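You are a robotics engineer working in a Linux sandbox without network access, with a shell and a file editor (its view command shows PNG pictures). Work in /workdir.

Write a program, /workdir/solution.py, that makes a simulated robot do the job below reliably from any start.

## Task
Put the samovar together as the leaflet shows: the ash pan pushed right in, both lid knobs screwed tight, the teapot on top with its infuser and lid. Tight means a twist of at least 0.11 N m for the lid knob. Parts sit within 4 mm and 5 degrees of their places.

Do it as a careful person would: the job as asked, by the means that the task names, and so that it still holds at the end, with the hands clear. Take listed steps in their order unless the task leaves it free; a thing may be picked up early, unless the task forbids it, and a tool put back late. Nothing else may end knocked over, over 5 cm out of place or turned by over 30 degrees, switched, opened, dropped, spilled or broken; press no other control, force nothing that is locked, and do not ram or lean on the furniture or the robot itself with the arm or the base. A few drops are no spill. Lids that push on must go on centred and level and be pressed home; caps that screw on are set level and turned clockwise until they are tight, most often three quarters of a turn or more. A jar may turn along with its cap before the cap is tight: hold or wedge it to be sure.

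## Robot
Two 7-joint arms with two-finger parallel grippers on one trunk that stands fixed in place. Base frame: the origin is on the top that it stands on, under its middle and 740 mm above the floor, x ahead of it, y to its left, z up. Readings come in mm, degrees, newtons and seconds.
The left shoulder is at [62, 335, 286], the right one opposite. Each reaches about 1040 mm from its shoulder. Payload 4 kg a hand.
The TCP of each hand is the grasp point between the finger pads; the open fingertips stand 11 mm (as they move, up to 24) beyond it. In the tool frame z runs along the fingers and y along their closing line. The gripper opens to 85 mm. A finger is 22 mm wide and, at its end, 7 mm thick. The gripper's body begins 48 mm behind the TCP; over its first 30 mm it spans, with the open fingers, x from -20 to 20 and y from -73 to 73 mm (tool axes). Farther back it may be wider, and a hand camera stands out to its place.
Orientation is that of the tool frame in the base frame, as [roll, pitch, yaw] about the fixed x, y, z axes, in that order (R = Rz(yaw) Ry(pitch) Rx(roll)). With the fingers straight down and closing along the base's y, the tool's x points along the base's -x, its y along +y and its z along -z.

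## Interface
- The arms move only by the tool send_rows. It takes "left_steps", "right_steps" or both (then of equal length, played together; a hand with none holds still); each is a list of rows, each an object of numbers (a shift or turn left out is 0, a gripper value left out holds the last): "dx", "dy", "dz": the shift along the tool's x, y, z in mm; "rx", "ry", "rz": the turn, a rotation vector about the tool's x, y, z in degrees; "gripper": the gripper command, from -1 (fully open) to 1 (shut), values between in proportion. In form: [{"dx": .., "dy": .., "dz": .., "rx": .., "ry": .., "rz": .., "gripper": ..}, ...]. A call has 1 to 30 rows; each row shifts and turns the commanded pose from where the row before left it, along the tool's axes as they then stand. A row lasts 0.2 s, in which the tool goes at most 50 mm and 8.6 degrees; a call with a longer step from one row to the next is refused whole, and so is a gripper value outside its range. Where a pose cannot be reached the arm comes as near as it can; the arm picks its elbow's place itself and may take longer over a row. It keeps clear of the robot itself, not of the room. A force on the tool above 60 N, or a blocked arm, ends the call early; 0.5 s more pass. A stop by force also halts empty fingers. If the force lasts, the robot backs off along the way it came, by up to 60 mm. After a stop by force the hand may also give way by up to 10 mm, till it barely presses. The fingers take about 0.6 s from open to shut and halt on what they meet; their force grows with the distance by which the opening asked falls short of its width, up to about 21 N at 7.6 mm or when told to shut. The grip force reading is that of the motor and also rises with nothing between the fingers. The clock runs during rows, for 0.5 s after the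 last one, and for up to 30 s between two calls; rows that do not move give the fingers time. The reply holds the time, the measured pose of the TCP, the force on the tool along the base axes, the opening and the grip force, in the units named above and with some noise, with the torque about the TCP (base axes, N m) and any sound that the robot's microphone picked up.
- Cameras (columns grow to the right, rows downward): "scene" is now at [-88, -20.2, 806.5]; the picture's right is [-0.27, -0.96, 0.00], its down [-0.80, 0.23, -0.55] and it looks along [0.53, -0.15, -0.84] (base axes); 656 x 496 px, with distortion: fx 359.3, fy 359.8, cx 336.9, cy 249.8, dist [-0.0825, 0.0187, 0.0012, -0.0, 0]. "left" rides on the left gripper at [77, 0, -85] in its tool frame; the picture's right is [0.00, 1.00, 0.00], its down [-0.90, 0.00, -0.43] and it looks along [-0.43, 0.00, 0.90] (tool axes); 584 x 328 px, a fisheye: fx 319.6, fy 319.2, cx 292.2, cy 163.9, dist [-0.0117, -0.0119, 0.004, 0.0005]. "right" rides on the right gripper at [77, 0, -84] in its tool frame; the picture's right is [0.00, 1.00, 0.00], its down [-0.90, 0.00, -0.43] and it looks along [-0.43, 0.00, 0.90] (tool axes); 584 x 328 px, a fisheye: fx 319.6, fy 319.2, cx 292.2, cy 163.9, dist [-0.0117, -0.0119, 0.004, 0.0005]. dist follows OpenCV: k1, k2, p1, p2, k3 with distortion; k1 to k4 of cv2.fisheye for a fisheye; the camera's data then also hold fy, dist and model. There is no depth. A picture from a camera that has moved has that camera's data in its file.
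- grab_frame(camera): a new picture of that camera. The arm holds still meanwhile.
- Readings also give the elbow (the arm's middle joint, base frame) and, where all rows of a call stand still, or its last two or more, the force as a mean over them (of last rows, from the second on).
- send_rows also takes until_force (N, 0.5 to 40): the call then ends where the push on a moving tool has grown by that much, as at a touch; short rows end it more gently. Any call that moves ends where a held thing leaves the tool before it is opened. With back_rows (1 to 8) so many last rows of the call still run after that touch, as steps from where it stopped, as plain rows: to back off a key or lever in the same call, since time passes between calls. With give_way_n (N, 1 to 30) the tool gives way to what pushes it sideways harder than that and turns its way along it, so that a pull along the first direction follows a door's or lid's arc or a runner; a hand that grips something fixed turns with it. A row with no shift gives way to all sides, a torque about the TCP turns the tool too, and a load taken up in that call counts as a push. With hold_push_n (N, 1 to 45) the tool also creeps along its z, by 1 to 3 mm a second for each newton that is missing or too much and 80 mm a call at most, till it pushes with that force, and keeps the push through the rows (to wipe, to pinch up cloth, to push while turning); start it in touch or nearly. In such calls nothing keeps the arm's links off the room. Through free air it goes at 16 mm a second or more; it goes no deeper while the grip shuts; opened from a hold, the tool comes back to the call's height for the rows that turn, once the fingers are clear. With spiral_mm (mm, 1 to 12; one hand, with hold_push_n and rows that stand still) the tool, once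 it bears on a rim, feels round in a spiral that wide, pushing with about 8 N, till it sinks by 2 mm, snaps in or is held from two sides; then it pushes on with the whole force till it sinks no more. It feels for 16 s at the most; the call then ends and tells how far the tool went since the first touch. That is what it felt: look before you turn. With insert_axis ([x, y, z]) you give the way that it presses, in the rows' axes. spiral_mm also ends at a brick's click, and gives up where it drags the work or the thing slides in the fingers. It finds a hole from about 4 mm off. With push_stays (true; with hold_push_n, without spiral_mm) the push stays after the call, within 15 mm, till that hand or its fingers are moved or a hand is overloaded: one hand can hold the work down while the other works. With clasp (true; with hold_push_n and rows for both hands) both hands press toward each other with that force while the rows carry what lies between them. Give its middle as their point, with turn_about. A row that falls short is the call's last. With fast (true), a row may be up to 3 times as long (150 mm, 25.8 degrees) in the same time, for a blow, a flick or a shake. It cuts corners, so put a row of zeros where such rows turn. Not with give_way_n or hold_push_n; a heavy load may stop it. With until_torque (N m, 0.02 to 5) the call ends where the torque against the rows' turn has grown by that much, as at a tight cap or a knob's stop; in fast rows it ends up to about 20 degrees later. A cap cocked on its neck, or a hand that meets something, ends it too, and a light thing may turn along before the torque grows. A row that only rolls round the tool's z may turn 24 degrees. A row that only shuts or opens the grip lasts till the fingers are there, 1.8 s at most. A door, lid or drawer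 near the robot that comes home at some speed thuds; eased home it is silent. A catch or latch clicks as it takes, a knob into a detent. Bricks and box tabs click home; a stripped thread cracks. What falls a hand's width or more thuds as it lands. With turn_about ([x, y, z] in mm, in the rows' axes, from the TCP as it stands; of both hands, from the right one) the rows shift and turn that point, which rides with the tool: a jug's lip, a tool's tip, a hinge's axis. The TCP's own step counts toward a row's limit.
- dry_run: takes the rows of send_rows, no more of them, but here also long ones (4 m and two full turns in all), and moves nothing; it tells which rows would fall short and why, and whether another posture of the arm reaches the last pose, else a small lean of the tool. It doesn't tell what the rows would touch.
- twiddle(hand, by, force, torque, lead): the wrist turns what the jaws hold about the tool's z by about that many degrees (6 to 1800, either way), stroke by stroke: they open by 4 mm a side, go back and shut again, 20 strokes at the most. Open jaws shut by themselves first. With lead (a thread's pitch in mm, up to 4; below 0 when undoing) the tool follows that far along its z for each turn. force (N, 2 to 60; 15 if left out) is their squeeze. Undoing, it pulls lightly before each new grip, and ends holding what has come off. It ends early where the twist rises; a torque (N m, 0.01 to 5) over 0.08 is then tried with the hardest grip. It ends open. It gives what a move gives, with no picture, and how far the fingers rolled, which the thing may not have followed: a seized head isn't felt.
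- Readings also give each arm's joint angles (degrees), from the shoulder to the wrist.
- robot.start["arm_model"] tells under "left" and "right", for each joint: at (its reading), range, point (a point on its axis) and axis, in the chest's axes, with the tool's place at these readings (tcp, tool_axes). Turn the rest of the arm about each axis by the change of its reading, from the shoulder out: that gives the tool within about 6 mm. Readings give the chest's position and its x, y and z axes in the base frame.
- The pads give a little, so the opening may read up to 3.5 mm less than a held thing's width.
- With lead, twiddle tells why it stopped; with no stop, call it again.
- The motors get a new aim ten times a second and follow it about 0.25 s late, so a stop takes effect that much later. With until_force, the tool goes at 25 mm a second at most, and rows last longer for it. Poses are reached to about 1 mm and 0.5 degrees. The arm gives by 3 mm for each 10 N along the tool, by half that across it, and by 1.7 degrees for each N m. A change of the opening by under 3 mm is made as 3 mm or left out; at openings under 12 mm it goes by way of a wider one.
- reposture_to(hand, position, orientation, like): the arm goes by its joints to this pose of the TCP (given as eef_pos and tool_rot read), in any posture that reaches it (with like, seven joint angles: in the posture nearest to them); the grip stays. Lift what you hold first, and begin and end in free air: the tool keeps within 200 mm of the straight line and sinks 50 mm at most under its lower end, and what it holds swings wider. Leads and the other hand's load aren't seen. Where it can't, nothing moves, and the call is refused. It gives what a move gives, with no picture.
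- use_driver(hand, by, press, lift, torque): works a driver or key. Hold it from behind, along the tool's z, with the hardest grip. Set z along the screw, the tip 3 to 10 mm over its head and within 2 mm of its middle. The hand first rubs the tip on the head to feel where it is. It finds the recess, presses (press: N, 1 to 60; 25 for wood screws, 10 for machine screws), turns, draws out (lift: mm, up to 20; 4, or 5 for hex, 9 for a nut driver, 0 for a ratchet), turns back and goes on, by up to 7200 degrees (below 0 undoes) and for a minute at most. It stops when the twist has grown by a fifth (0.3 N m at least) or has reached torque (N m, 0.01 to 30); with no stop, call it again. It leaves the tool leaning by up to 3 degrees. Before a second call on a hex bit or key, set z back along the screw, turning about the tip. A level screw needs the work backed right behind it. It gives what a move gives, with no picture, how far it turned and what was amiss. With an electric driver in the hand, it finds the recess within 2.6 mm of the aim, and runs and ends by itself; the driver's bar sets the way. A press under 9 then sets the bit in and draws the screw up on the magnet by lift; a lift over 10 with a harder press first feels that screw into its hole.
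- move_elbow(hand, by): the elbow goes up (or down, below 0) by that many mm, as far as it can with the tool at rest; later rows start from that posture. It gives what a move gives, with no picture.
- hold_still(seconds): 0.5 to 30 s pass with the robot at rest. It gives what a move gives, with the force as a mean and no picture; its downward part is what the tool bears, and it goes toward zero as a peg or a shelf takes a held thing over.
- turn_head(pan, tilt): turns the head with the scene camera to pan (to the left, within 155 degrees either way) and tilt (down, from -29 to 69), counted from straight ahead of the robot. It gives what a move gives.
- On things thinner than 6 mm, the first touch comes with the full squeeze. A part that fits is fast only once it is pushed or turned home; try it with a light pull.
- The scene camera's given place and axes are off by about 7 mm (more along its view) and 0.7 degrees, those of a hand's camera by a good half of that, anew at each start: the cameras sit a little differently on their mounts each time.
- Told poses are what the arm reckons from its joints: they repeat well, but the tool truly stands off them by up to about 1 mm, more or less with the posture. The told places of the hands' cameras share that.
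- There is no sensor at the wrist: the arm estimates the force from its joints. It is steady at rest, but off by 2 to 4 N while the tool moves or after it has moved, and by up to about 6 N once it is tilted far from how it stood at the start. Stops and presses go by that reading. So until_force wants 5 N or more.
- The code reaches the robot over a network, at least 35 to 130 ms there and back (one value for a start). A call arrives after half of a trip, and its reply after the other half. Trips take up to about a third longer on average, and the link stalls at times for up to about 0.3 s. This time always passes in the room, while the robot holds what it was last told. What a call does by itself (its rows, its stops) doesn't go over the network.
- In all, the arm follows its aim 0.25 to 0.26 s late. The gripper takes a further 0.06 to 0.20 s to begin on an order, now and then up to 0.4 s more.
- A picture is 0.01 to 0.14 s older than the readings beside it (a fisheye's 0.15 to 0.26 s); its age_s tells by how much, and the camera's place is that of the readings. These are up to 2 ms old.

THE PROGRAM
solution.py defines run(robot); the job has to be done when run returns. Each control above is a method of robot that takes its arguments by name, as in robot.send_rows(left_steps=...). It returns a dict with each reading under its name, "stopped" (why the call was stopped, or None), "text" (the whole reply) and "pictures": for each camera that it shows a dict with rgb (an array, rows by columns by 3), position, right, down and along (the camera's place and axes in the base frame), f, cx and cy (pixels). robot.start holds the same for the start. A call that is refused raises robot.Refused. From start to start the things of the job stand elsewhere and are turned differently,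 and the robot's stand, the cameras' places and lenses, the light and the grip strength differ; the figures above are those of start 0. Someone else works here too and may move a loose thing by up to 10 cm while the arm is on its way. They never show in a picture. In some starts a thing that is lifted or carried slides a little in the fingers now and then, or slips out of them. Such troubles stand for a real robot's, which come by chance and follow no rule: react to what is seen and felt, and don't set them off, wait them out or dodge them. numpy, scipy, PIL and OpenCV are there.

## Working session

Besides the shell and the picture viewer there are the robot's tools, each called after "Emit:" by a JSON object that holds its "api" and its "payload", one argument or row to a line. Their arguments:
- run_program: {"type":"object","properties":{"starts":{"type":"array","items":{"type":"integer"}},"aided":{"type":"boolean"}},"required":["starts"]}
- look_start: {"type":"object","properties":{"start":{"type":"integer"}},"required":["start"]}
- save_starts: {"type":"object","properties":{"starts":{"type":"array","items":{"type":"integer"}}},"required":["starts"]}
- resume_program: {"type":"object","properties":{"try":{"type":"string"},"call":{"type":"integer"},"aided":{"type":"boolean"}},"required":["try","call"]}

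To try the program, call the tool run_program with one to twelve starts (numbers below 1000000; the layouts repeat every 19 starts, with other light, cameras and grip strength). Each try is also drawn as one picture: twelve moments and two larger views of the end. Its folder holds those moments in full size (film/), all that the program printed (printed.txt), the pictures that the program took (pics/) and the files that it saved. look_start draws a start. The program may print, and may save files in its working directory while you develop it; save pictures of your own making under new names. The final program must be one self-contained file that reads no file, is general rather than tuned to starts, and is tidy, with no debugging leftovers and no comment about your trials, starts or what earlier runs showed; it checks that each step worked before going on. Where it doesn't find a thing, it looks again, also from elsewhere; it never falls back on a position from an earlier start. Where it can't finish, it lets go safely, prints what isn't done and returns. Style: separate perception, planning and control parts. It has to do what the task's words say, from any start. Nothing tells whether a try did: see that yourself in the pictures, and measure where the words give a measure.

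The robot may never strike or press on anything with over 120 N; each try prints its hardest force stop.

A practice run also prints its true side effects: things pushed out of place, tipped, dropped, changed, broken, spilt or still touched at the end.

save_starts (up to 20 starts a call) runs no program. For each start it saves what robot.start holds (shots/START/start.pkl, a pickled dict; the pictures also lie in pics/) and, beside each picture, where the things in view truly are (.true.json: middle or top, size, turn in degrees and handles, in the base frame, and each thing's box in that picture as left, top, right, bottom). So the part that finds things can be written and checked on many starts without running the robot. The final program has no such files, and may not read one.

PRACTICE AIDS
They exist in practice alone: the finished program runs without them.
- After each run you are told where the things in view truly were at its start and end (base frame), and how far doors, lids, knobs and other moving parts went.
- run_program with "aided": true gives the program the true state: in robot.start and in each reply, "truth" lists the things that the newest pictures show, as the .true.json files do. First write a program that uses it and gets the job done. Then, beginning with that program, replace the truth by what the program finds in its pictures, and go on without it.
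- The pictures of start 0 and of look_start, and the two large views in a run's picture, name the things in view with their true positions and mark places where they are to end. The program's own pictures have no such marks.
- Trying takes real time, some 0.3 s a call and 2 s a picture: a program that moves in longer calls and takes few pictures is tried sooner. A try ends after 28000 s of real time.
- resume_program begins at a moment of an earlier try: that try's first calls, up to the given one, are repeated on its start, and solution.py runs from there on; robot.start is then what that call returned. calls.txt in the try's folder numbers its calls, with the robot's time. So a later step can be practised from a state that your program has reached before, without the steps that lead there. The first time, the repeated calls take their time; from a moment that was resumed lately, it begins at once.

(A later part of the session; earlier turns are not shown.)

Emit:
{"api": "run_program", "payload": {
  "starts": [2047,2048,2049,2050,2051,2052,2053,2054,2055,2056,2057,2058],
  "aided": false
}}

```text
start 2047: the program ran to its end; ended at 928 s after 449 calls; force stops 0; side effects: none; picture: runs/059_start2047/film.png
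truly, at the start (base frame, mm): samovar boiler middle [304.0, 195.0, 90.0], turned 48.0 degrees; ash pan middle [497.0, 165.0, 14.0], turned 166.0 degrees; tap handle middle [304.0, -190.0, 24.0], turned -176.0 degrees; charcoal insert middle [163.0, 289.0, 51.0], turned 26.0 degrees; boiler lid middle [164.0, -38.0, 16.0], turned -48.0 degrees; teapot ring middle [778.0, 384.0, 16.0], turned -97.0 degrees; enamel teapot middle [455.0, 390.0, 36.0], turned 56.0 degrees; tea infuser middle [557.0, 331.0, 26.0], turned 159.0 degrees; teapot lid middle [657.0, 325.0, 16.0], turned 142.0 degrees; lid knob middle [362.0, -120.0, 11.0], turned 63.0 degrees; lid knob middle [390.0, 14.0, 11.0], turned 21.0 degrees; small parts block middle [317.0, -69.0, 15.0], turned 58.0 degrees; samovar leaflet middle [223.0, 586.0, 133.0], turned 48.0 degrees
truly, at the end (base frame, mm): samovar boiler middle [301.0, 200.0, 90.0], turned 49.0 degrees; ash pan middle [375.0, 192.0, 29.0], turned 48.0 degrees; tap handle middle [250.0, 141.0, 90.0], turned 48.0 degrees; boiler lid middle [328.0, 233.0, 170.0], turned 49.0 degrees; teapot ring middle [328.0, 234.0, 200.0], turned 117.0 degrees; enamel teapot middle [327.0, 234.0, 246.0], turned 50.0 degrees; tea infuser middle [328.0, 233.0, 268.0], turned 149.0 degrees; teapot lid middle [327.0, 234.0, 303.0], turned 116.0 degrees; lid knob middle [292.0, 191.0, 192.0], turned -98.0 degrees; samovar leaflet middle [223.0, 586.0, 133.0], turned 48.0 degrees
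The samovar is assembled.

start 2048: the program ran to its end; ended at 1026 s after 514 calls; force stops 0; side effects: none; picture: runs/059_start2048/film.png
truly, at the start (base frame, mm): samovar boiler middle [239.0, 234.0, 90.0], turned -40.0 degrees; ash pan middle [517.0, 152.0, 14.0], turned -88.0 degrees; tap handle middle [437.0, -73.0, 24.0], turned 66.0 degrees; charcoal insert middle [356.0, 5.0, 51.0], turned 12.0 degrees; boiler lid middle [164.0, 11.0, 16.0], turned 44.0 degrees; teapot ring middle [475.0, 339.0, 16.0], turned -88.0 degrees; enamel teapot middle [643.0, 455.0, 36.0], turned -173.0 degrees; tea infuser middle [563.0, 273.0, 26.0], turned 159.0 degrees; teapot lid middle [756.0, 323.0, 16.0], turned -100.0 degrees; lid knob middle [349.0, -162.0, 11.0], turned 122.0 degrees; lid knob middle [472.0, -102.0, 11.0], turned 12.0 degrees; samovar leaflet middle [378.0, 578.0, 133.0], turned 42.0 degrees; small parts block middle [311.0, -134.0, 15.0], turned 42.0 degrees
truly, at the end (base frame, mm): samovar boiler middle [308.0, 230.0, 90.0], turned -36.0 degrees; ash pan middle [307.0, 156.0, 29.0], turned -35.0 degrees; tap handle middle [245.0, 275.0, 90.0], turned 147.0 degrees; boiler lid middle [341.0, 206.0, 170.0], turned -36.0 degrees; teapot ring middle [343.0, 205.0, 200.0], turned -94.0 degrees; enamel teapot middle [342.0, 205.0, 246.0], turned -36.0 degrees; tea infuser middle [342.0, 205.0, 268.0], turned 139.0 degrees; teapot lid middle [343.0, 205.0, 303.0], turned -121.0 degrees; lid knob middle [297.0, 239.0, 192.0], turned -16.0 degrees; lid knob middle [386.0, 173.0, 192.0], turned 78.0 degrees; samovar leaflet middle [378.0, 578.0, 133.0], turned 42.0 degrees
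Trouble: stopped in row 3 (right hand): the held thing left the tool; the commanded pose is now the measured one
Trouble: stopped in row 3 (left hand): the held thing left the tool; the commanded pose is now the measured one
Trouble: the teapot slipped out
The samovar is assembled.

start 2049: the program ran to its end; ended at 890 s after 457 calls; force stops 0; side effects: none; picture: runs/059_start2049/film.png
truly, at the start (base frame, mm): samovar boiler middle [272.0, 172.0, 90.0], turned 141.0 degrees; ash pan middle [450.0, 226.0, 14.0], turned -19.0 degrees; tap handle middle [474.0, 111.0, 24.0], turned -25.0 degrees; charcoal insert middle [448.0, -14.0, 51.0], turned -99.0 degrees; boiler lid middle [104.0, -140.0, 16.0], turned -66.0 degrees; teapot ring middle [648.0, 210.0, 16.0], turned 88.0 degrees; enamel teapot middle [502.0, 505.0, 36.0], turned -124.0 degrees; tea infuser middle [612.0, 326.0, 26.0], turned 108.0 degrees; teapot lid middle [749.0, 422.0, 16.0], turned -145.0 degrees; lid knob middle [252.0, -46.0, 11.0], turned -80.0 degrees; lid knob middle [345.0, 15.0, 11.0], turned 156.0 degrees; small parts block middle [317.0, -81.0, 15.0], turned 50.0 degrees; samovar leaflet middle [251.0, 638.0, 133.0], turned 59.0 degrees
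truly, at the end (base frame, mm): samovar boiler middle [268.0, 166.0, 90.0], turned 140.0 degrees; ash pan middle [274.0, 240.0, 29.0], turned 140.0 degrees; tap handle middle [327.0, 117.0, 90.0], turned -40.0 degrees; boiler lid middle [235.0, 194.0, 170.0], turned -40.0 degrees; teapot ring middle [235.0, 193.0, 200.0], turned 48.0 degrees; enamel teapot middle [235.0, 193.0, 246.0], turned 141.0 degrees; tea infuser middle [234.0, 192.0, 268.0], turned 68.0 degrees; teapot lid middle [235.0, 192.0, 303.0], turned 161.0 degrees; lid knob middle [193.0, 229.0, 192.0], turned -56.0 degrees; lid knob middle [278.0, 159.0, 192.0], turned -114.0 degrees; samovar leaflet middle [251.0, 638.0, 133.0], turned 59.0 degrees
The samovar is assembled.

start 2050: the program ran to its end; ended at 1043 s after 529 calls; force stops 0; side effects: none; picture: runs/059_start2050/film.png
truly, at the start (base frame, mm): samovar boiler middle [359.0, 243.0, 90.0], turned 66.0 degrees; ash pan middle [583.0, 161.0, 14.0], turned 133.0 degrees; tap handle middle [221.0, -175.0, 24.0], turned 139.0 degrees; charcoal insert middle [147.0, 196.0, 51.0], turned 177.0 degrees; boiler lid middle [164.0, -68.0, 16.0], turned -48.0 degrees; teapot ring middle [462.0, 85.0, 16.0], turned 148.0 degrees; enamel teapot middle [610.0, 513.0, 36.0], turned 129.0 degrees; tea infuser middle [685.0, 307.0, 26.0], turned 42.0 degrees; teapot lid middle [778.0, 511.0, 16.0], turned -174.0 degrees; lid knob middle [300.0, -59.0, 11.0], turned 121.0 degrees; lid knob middle [423.0, -7.0, 11.0], turned 142.0 degrees; small parts block middle [335.0, -99.0, 15.0], turned 30.0 degrees; samovar leaflet middle [351.0, 615.0, 133.0], turned 45.0 degrees
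truly, at the end (base frame, mm): samovar boiler middle [351.0, 250.0, 90.0], turned 90.0 degrees; ash pan middle [412.0, 292.0, 30.0], turned 90.0 degrees; tap handle middle [350.0, 173.0, 90.0], turned -90.0 degrees; boiler lid middle [351.0, 294.0, 170.0], turned 89.0 degrees; teapot ring middle [350.0, 292.0, 200.0], turned 180.0 degrees; enamel teapot middle [351.0, 292.0, 246.0], turned 90.0 degrees; tea infuser middle [352.0, 292.0, 268.0], turned 56.0 degrees; teapot lid middle [352.0, 291.0, 303.0], turned 167.0 degrees; lid knob middle [350.0, 239.0, 192.0], turned 103.0 degrees; lid knob middle [352.0, 349.0, 192.0], turned -142.0 degrees; samovar leaflet middle [351.0, 615.0, 133.0], turned 45.0 degrees
Trouble: the knob is not where it was
Trouble: stopped (left hand): the held thing left the tool; the commanded pose is now the measured one
Trouble: there is no way to bring the potlid to its seat
The samovar is assembled.

start 2051: the program ran to its end; ended at 986 s after 468 calls; force stops 0; side effects: none; picture: runs/059_start2051/film.png
truly, at the start (base frame, mm): samovar boiler middle [257.0, 139.0, 90.0], turned 13.0 degrees; ash pan middle [562.0, 116.0, 14.0], turned 115.0 degrees; tap handle middle [353.0, -30.0, 24.0], turned -120.0 degrees; charcoal insert middle [453.0, -158.0, 51.0], turned 151.0 degrees; boiler lid middle [121.0, -74.0, 16.0], turned 138.0 degrees; teapot ring middle [820.0, 297.0, 16.0], turned 99.0 degrees; enamel teapot middle [522.0, 410.0, 36.0], turned -150.0 degrees; tea infuser middle [603.0, 337.0, 26.0], turned 147.0 degrees; teapot lid middle [671.0, 166.0, 16.0], turned -134.0 degrees; lid knob middle [385.0, -246.0, 11.0], turned 33.0 degrees; lid knob middle [398.0, -112.0, 33.0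], turned 37.0 degrees; small parts block middle [351.0, -147.0, 15.0], turned 37.0 degrees; samovar leaflet middle [293.0, 543.0, 133.0], turned 44.0 degrees
truly, at the end (base frame, mm): samovar boiler middle [252.0, 140.0, 90.0], turned 37.0 degrees; ash pan middle [323.0, 117.0, 29.0], turned 37.0 degrees; tap handle middle [191.0, 93.0, 90.0], turned -144.0 degrees; boiler lid middle [286.0, 166.0, 170.0], turned -142.0 degrees; teapot ring middle [286.0, 165.0, 200.0], turned -73.0 degrees; enamel teapot middle [285.0, 165.0, 246.0], turned 37.0 degrees; tea infuser middle [286.0, 164.0, 268.0], turned 109.0 degrees; teapot lid middle [286.0, 165.0, 303.0], turned -157.0 degrees; lid knob middle [243.0, 132.0, 192.0], turned -20.0 degrees; lid knob middle [330.0, 199.0, 192.0], turned -154.0 degrees; samovar leaflet middle [293.0, 543.0, 133.0], turned 44.0 degrees
Trouble: the knob has tilted in the fingers
The samovar is assembled.

start 2052: the program ran to its end; ended at 1056 s after 495 calls; force stops 0; side effects: none; picture: runs/059_start2052/film.png
truly, at the start (base frame, mm): samovar boiler middle [464.0, -203.0, 90.0], turned 177.0 degrees; ash pan middle [643.0, -314.0, 14.0], turned 13.0 degrees; tap handle middle [155.0, -325.0, 24.0], turned 70.0 degrees; charcoal insert middle [413.0, -45.0, 51.0], turned -145.0 degrees; boiler lid middle [154.0, -89.0, 16.0], turned 8.0 degrees; teapot ring middle [532.0, -55.0, 16.0], turned -26.0 degrees; enamel teapot middle [749.0, -129.0, 36.0], turned -53.0 degrees; tea infuser middle [775.0, -271.0, 26.0], turned -114.0 degrees; teapot lid middle [982.0, -129.0, 16.0], turned -6.0 degrees; lid knob middle [215.0, -377.0, 11.0], turned 14.0 degrees; lid knob middle [438.0, -422.0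, 11.0], turned -11.0 degrees; samovar leaflet middle [792.0, 179.0, 133.0], turned 13.0 degrees; small parts block middle [351.0, -371.0, 15.0], turned -12.0 degrees
truly, at the end (base frame, mm): samovar boiler middle [448.0, -173.0, 90.0], turned -135.0 degrees; ash pan middle [375.0, -161.0, 29.0], turned -135.0 degrees; tap handle middle [502.0, -119.0, 90.0], turned 45.0 degrees; boiler lid middle [418.0, -204.0, 170.0], turned 46.0 degrees; teapot ring middle [418.0, -204.0, 200.0], turned -41.0 degrees; enamel teapot middle [418.0, -204.0, 246.0], turned -137.0 degrees; tea infuser middle [418.0, -205.0, 268.0], turned -38.0 degrees; teapot lid middle [419.0, -204.0, 303.0], turned -80.0 degrees; lid knob middle [456.0, -164.0, 192.0], turned -108.0 degrees; lid knob middle [380.0, -243.0, 192.0], turned 77.0 degrees
The samovar is assembled.

start 2053: the program ran to its end; ended at 1040 s after 509 calls; force stops 0; side effects: none; picture: runs/059_start2053/film.png
truly, at the start (base frame, mm): samovar boiler middle [505.0, -115.0, 90.0], turned -90.0 degrees; ash pan middle [588.0, -300.0, 14.0], turned 2.0 degrees; tap handle middle [357.0, -365.0, 24.0], turned -137.0 degrees; charcoal insert middle [89.0, -217.0, 51.0], turned 123.0 degrees; boiler lid middle [222.0, -46.0, 16.0], turned -29.0 degrees; teapot ring middle [644.0, 61.0, 16.0], turned 14.0 degrees; enamel teapot middle [840.0, -120.0, 36.0], turned -168.0 degrees; tea infuser middle [644.0, -115.0, 26.0], turned 94.0 degrees; teapot lid middle [784.0, -283.0, 16.0], turned 149.0 degrees; lid knob middle [182.0, -349.0, 11.0], turned -71.0 degrees; lid knob middle [257.0, -255.0, 11.0], turned -99.0 degrees; samovar leaflet middle [751.0, 266.0, 133.0], turned 4.0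 degrees
truly, at the end (base frame, mm): samovar boiler middle [511.0, -118.0, 90.0], turned -90.0 degrees; ash pan middle [450.0, -160.0, 30.0], turned -90.0 degrees; tap handle middle [511.0, -40.0, 90.0], turned -90.0 degrees; boiler lid middle [512.0, -160.0, 170.0], turned 88.0 degrees; teapot ring middle [510.0, -160.0, 200.0], turned 14.0 degrees; enamel teapot middle [510.0, -160.0, 246.0], turned -90.0 degrees; tea infuser middle [511.0, -161.0, 268.0], turned 94.0 degrees; teapot lid middle [510.0, -160.0, 303.0], turned -151.0 degrees; lid knob middle [513.0, -105.0, 192.0], turned -17.0 degrees; lid knob middle [510.0, -215.0, 192.0], turned 71.0 degrees
Trouble: the pan is not where it was
Trouble: the lid does not sit right
Trouble: the lid does not sit right
Trouble: there is no way to bring the knob 2 to its seat
The samovar is assembled.

start 2054: the program ran to its end; ended at 950 s after 473 calls; force stops 0; side effects: none; picture: runs/059_start2054/film.png
truly, at the start (base frame, mm): samovar boiler middle [259.0, 102.0, 90.0], turned 33.0 degrees; ash pan middle [594.0, 42.0, 14.0], turned 97.0 degrees; tap handle middle [274.0, -309.0, 24.0], turned 130.0 degrees; charcoal insert middle [465.0, -7.0, 51.0], turned -38.0 degrees; boiler lid middle [108.0, -104.0, 16.0], turned 140.0 degrees; teapot ring middle [508.0, 295.0, 16.0], turned -137.0 degrees; enamel teapot middle [629.0, 424.0, 36.0], turned -148.0 degrees; tea infuser middle [664.0, 152.0, 26.0], turned -110.0 degrees; teapot lid middle [860.0, 163.0, 16.0], turned 142.0 degrees; lid knob middle [378.0, -256.0, 11.0], turned 162.0 degrees; lid knob middle [430.0, -157.0, 11.0], turned -173.0 degrees; samovar leaflet middle [379.0, 507.0, 133.0], turned 50.0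 degrees; small parts block middle [321.0, -212.0, 15.0], turned 39.0 degrees
truly, at the end (base frame, mm): samovar boiler middle [255.0, 113.0, 90.0], turned 9.0 degrees; ash pan middle [306.0, 60.0, 30.0], turned 9.0 degrees; tap handle middle [179.0, 102.0, 90.0], turned -171.0 degrees; boiler lid middle [296.0, 121.0, 170.0], turned -170.0 degrees; teapot ring middle [297.0, 121.0, 200.0], turned -173.0 degrees; enamel teapot middle [296.0, 120.0, 246.0], turned 9.0 degrees; tea infuser middle [296.0, 120.0, 268.0], turned -131.0 degrees; teapot lid middle [296.0, 120.0, 303.0], turned 17.0 degrees; lid knob middle [242.0, 111.0, 192.0], turned -79.0 degrees; lid knob middle [350.0, 131.0, 192.0], turned -61.0 degrees; samovar leaflet middle [379.0, 507.0, 133.0], turned 50.0 degrees
The samovar is assembled.

start 2055: the program ran to its end; ended at 886 s after 452 calls; force stops 0; side effects: none; picture: runs/059_start2055/film.png
truly, at the start (base frame, mm): samovar boiler middle [326.0, 169.0, 90.0], turned -50.0 degrees; ash pan middle [579.0, 186.0, 14.0], turned 94.0 degrees; tap handle middle [448.0, -163.0, 24.0], turned 45.0 degrees; charcoal insert middle [580.0, 2.0, 51.0], turned -67.0 degrees; boiler lid middle [174.0, -61.0, 16.0], turned -10.0 degrees; teapot ring middle [397.0, 334.0, 16.0], turned -63.0 degrees; enamel teapot middle [592.0, 421.0, 36.0], turned 142.0 degrees; tea infuser middle [654.0, 254.0, 26.0], turned 46.0 degrees; teapot lid middle [520.0, 315.0, 16.0], turned 166.0 degrees; lid knob middle [358.0, -99.0, 11.0], turned 56.0 degrees; lid knob middle [484.0, 8.0, 11.0], turned 77.0 degrees; small parts block middle [409.0, -146.0, 15.0], turned 48.0 degrees; samovar leaflet middle [293.0, 567.0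, 133.0], turned 61.0 degrees
truly, at the end (base frame, mm): samovar boiler middle [339.0, 176.0, 90.0], turned -51.0 degrees; ash pan middle [319.0, 104.0, 30.0], turned -50.0 degrees; tap handle middle [290.0, 236.0, 90.0], turned 130.0 degrees; boiler lid middle [366.0, 144.0, 170.0], turned -53.0 degrees; teapot ring middle [366.0, 144.0, 200.0], turned -71.0 degrees; enamel teapot middle [366.0, 145.0, 246.0], turned -50.0 degrees; tea infuser middle [366.0, 144.0, 268.0], turned 26.0 degrees; teapot lid middle [365.0, 144.0, 303.0], turned 132.0 degrees; lid knob middle [333.0, 188.0, 192.0], turned -28.0 degrees; lid knob middle [400.0, 101.0, 192.0], turned 144.0 degrees; samovar leaflet middle [293.0, 567.0, 133.0], turned 61.0 degrees
Trouble: the ring is not where it was
The samovar is assembled.

start 2056: the program ran to its end; ended at 1024 s after 471 calls; force stops 0; side effects: none; picture: runs/059_start2056/film.png
truly, at the start (base frame, mm): samovar boiler middle [325.0, 202.0, 90.0], turned 46.0 degrees; ash pan middle [580.0, 90.0, 14.0], turned -125.0 degrees; tap handle middle [220.0, -15.0, 24.0], turned -149.0 degrees; charcoal insert middle [514.0, -49.0, 51.0], turned -23.0 degrees; boiler lid middle [138.0, -122.0, 16.0], turned 56.0 degrees; teapot ring middle [714.0, 192.0, 16.0], turned 125.0 degrees; enamel teapot middle [638.0, 438.0, 36.0], turned 88.0 degrees; tea infuser middle [504.0, 315.0, 26.0], turned 94.0 degrees; teapot lid middle [812.0, 306.0, 16.0], turned 21.0 degrees; lid knob middle [352.0, 1.0, 27.0], turned -95.0 degrees; lid knob middle [443.0, -16.0, 11.0], turned 41.0 degrees; small parts block middle [349.0, -13.0, 15.0], turned 45.0 degrees; samovar leaflet middle [398.0, 598.0, 133.0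], turned 51.0 degrees
truly, at the end (base frame, mm): samovar boiler middle [321.0, 206.0, 90.0], turned 47.0 degrees; ash pan middle [395.0, 195.0, 29.0], turned 46.0 degrees; tap handle middle [269.0, 150.0, 90.0], turned -133.0 degrees; boiler lid middle [350.0, 237.0, 170.0], turned 45.0 degrees; teapot ring middle [350.0, 238.0, 200.0], turned 112.0 degrees; enamel teapot middle [350.0, 238.0, 246.0], turned 47.0 degrees; tea infuser middle [351.0, 238.0, 268.0], turned 66.0 degrees; teapot lid middle [350.0, 238.0, 303.0], turned 8.0 degrees; lid knob middle [389.0, 276.0, 192.0], turned -41.0 degrees; lid knob middle [311.0, 198.0, 192.0], turned -44.0 degrees; samovar leaflet middle [398.0, 598.0, 133.0], turned 51.0 degrees
Trouble: the pan is not where it was
Trouble: the pan lies otherwise than planned
The samovar is assembled.

start 2057: the program ran to its end; ended at 989 s after 468 calls; force stops 0; side effects: none; picture: runs/059_start2057/film.png
truly, at the start (base frame, mm): samovar boiler middle [369.0, 15.0, 90.0], turned -73.0 degrees; ash pan middle [427.0, -182.0, 14.0], turned -46.0 degrees; tap handle middle [444.0, -320.0, 24.0], turned 16.0 degrees; charcoal insert middle [233.0, -137.0, 51.0], turned -169.0 degrees; boiler lid middle [49.0, -173.0, 16.0], turned 10.0 degrees; teapot ring middle [596.0, -266.0, 16.0], turned 149.0 degrees; enamel teapot middle [837.0, -145.0, 36.0], turned -44.0 degrees; tea infuser middle [699.0, -93.0, 26.0], turned 2.0 degrees; teapot lid middle [700.0, -279.0, 16.0], turned -56.0 degrees; lid knob middle [224.0, -368.0, 11.0], turned 173.0 degrees; lid knob middle [282.0, -374.0, 11.0], turned -150.0 degrees; small parts block middle [213.0, -309.0, 15.0], turned 4.0 degrees
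truly, at the end (base frame, mm): samovar boiler middle [377.0, 50.0, 90.0], turned -73.0 degrees; ash pan middle [331.0, -10.0, 30.0], turned -73.0 degrees; tap handle middle [354.0, 124.0, 90.0], turned 108.0 degrees; charcoal insert middle [390.0, 9.0, 141.0], turned -152.0 degrees; boiler lid middle [391.0, 10.0, 170.0], turned 107.0 degrees; teapot ring middle [389.0, 9.0, 200.0], turned -179.0 degrees; enamel teapot middle [390.0, 9.0, 246.0], turned -72.0 degrees; tea infuser middle [390.0, 8.0, 268.0], turned 35.0 degrees; teapot lid middle [390.0, 8.0, 303.0], turned -9.0 degrees; lid knob middle [375.0, 63.0, 192.0], turned -102.0 degrees; lid knob middle [406.0, -42.0, 192.0], turned -107.0 degrees; samovar leaflet middle [601.0, 294.0, 133.0], turned 1.0 degrees
Trouble: stopped in row 3 (left hand): the held thing left the tool; the commanded pose is now the measured one
Trouble: there is no way to bring the pan to its seat
The samovar is assembled.

start 2058: the program ran to its end; ended at 1167 s after 604 calls; force stops 0; side effects: none; picture: runs/059_start2058/film.png
truly, at the start (base frame, mm): samovar boiler middle [160.0, 114.0, 90.0], turned 13.0 degrees; ash pan middle [469.0, 111.0, 14.0], turned -179.0 degrees; tap handle middle [420.0, -143.0, 24.0], turned -103.0 degrees; charcoal insert middle [348.0, -12.0, 51.0], turned 141.0 degrees; boiler lid middle [23.0, -180.0, 16.0], turned 42.0 degrees; teapot ring middle [602.0, 69.0, 16.0], turned 63.0 degrees; enamel teapot middle [449.0, 283.0, 36.0], turned 40.0 degrees; tea infuser middle [534.0, 198.0, 26.0], turned 62.0 degrees; teapot lid middle [708.0, 309.0, 16.0], turned -33.0 degrees; lid knob middle [219.0, -109.0, 27.0], turned 98.0 degrees; lid knob middle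 [380.0, -234.0, 11.0], turned 29.0 degrees; small parts block middle [256.0, -114.0, 15.0], turned 14.0 degrees; samovar leaflet middle [374.0, 519.0, 133.0], turned 40.0 degrees
truly, at the end (base frame, mm): samovar boiler middle [169.0, 155.0, 90.0], turned 69.0 degrees; ash pan middle [242.0, 173.0, 30.0], turned 68.0 degrees; tap handle middle [142.0, 83.0, 90.0], turned -111.0 degrees; boiler lid middle [184.0, 193.0, 170.0], turned 70.0 degrees; teapot ring middle [184.0, 195.0, 200.0], turned 103.0 degrees; enamel teapot middle [184.0, 194.0, 246.0], turned 70.0 degrees; tea infuser middle [184.0, 193.0, 268.0], turned 100.0 degrees; teapot lid middle [185.0, 193.0, 303.0], turned -119.0 degrees; lid knob middle [203.0, 245.0, 192.0], turned 91.0 degrees; lid knob middle [166.0, 142.0, 192.0], turned 108.0 degrees; samovar leaflet middle [374.0, 520.0, 133.0], turned 40.0 degrees
Trouble: the samovar is not where it was
Trouble: the fingers did not get hold of the boiler's rim
Trouble: there is no way to bring the knob 2 to its seat
Trouble: the knob is not where it was
Trouble: the ring does not sit right
Trouble: stopped (right hand): the held thing left the tool; the commanded pose is now the measured one
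Trouble: stopped (left hand): the held thing left the tool; the commanded pose is now the measured one
Trouble: the potlid lies otherwise than planned
Trouble: stopped in row 1 (left hand): the held thing left the tool; the commanded pose is now the measured one
The samovar is assembled.
```

```bash
cd /workdir; cat dev/ends.py; cat > /tmp/e059.txt <<'E'
2047 301 200 49|375 192 48|250 141 48|328 233 49|328 234|327 234 50|328 233|327 234|292 191
2048 308 230 -36|307 156 -35|245 275 147|341 206 -36|343 205|342 205 -36|342 205|343 205|297 239|386 173
2049 268 166 140|274 240 140|327 117 -40|235 194 -40|235 193|235 193 141|234 192|235 192|193 229|278 159
2050 351 250 90|412 292 90|350 173 -90|351 294 89|350 292|351 292 90|352 292|352 291|350 239|352 349
2051 252 140 37|323 117 37|191 93 -144|286 166 -142|286 165|285 165 37|286 164|286 165|243 132|330 199
2052 448 -173 -135|375 -161 -135|502 -119 45|418 -204 46|418 -204|418 -204 -137|418 -205|419 -204|456 -164|380 -243
2053 511 -118 -90|450 -160 -90|511 -40 -90|512 -160 88|510 -160|510 -160 -90|511 -161|510 -160|513 -105|510 -215
2054 255 113 9|306 60 9|179 102 -171|296 121 -170|297 121|296 120 9|296 120|296 120|242 111|350 131
2055 339 176 -51|319 104 -50|290 236 130|366 144 -53|366 144|366 145 -50|366 144|365 144|333 188|400 101
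2056 321 206 47|395 195 46|269 150 -133|350 237 45|350 238|350 238 47|351 238|350 238|389 276|311 198
2057 377 50 -73|331 -10 -73|354 124 108|391 10 107|389 9|390 9 -72|390 8|390 8|375 63|406 -42
2058 169 155 69|242 173 68|142 83 -111|184 193 70|184 195|184 194 70|184 193|185 193|203 245|166 142
E
dev/py dev/ends.py /tmp/e059.txt
```

```text
# ends.py file: rows "start bx by byaw | pan x y yaw | handle x y yaw | lid x y yaw | ring x y | teapot x y yaw | infuser x y | potlid x y | knob x y ..."
import sys,numpy as np
w=lambda a,p:(a+p/2)%p-p/2
for l in open(sys.argv[1]):
    g=[[float(v) for v in p.split()] for p in l.split('|')]
    s,bx,by,y=g[0];c,n=np.cos(np.radians(y)),np.sin(np.radians(y));R=np.array([[c,n],[-n,c]]);ax=np.array([bx+42.3*c,by+42.3*n])
    loc=lambda v:R@(np.array(v[:2])-ax)
    out=[]
    for name,v,p,per in zip('pan handle lid ring teapot infuser potlid'.split(),g[1:],[(0,-59.5),(-120,0)]+[(0,0)]*5,[360,180,180,0,360,0,0]):
        out.append('%s %.1f'%(name,np.linalg.norm(loc(v)-p))+('/%+.0f°'%w(v[2]-y,per) if per else ''))
    out+=['knob %.1f'%np.linalg.norm(np.abs(loc(v))-(55,0)) for v in g[8:]]
    print(int(s),*out)
2047 pan 1.6/-1° handle 0.4/-1° lid 1.3/+0° ring 2.2 teapot 2.7/+1° infuser 1.3 potlid 2.7 knob 0.9
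2048 pan 1.0/+1° handle 0.7/+3° lid 1.5/+0° ring 0.8 teapot 0.3/+0° infuser 0.3 potlid 0.8 knob 1.7 knob 0.7
2049 pan 1.2/+0° handle 1.1/+0° lid 1.0/+0° ring 0.6 teapot 0.6/+1° infuser 2.0 potlid 1.3 knob 0.7 knob 1.2
2050 pan 1.5/+0° handle 1.2/+0° lid 1.7/-1° ring 1.0 teapot 0.3/+0° infuser 1.0 potlid 1.6 knob 2.0 knob 2.0
2051 pan 1.7/+0° handle 1.1/-1° lid 0.6/+1° ring 0.5 teapot 0.9/+0° infuser 1.5 potlid 0.5 knob 1.2 knob 0.5
2052 pan 1.0/+0° handle 1.3/+0° lid 1.1/+1° ring 1.1 teapot 1.1/-2° infuser 2.1 potlid 1.4 knob 1.0 knob 1.4
2053 pan 1.5/+0° handle 0.3/+0° lid 1.0/-2° ring 1.0 teapot 1.0/+0° infuser 0.7 potlid 1.0 knob 2.0 knob 1.0
2054 pan 0.9/+0° handle 1.4/+0° lid 1.6/+1° ring 1.4 teapot 0.9/+0° infuser 0.9 potlid 0.9 knob 0.5 knob 3.0
2055 pan 1.7/+1° handle 0.4/+1° lid 1.0/-2° ring 1.0 teapot 1.9/+1° infuser 1.0 potlid 1.1 knob 2.9 knob 0.7
2056 pan 2.1/-1° handle 1.3/+0° lid 0.2/-2° ring 1.1 teapot 1.1/+0° infuser 1.6 potlid 1.1 knob 2.0 knob 1.9
2057 pan 2.6/+0° handle 0.4/+1° lid 1.7/+0° ring 0.7 teapot 0.8/+1° infuser 1.7 potlid 1.7 knob 1.9 knob 1.2
2058 pan 2.3/-1° handle 1.0/+0° lid 1.5/+1° ring 0.5 teapot 0.5/+1° infuser 1.5 potlid 1.7 knob 1.2 knob 1.9
```

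View /workdir/runs/059_start2058/film.png

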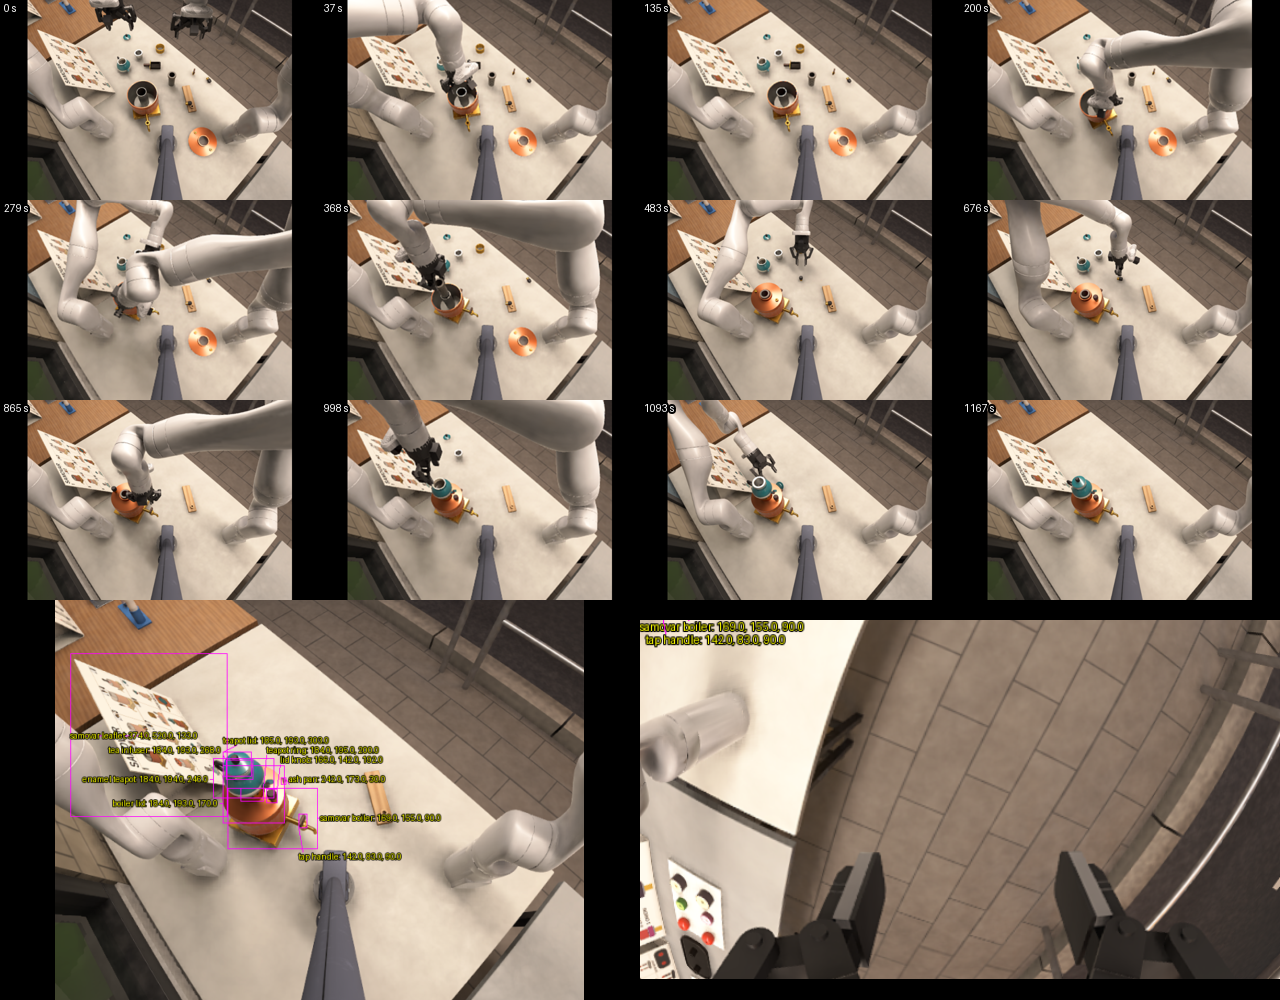

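```bash
cd /workdir; cmp solution.py dev/sol_059.py && echo same; ls runs | tail -3
```

```text
same
059_start2056
059_start2057
059_start2058
```

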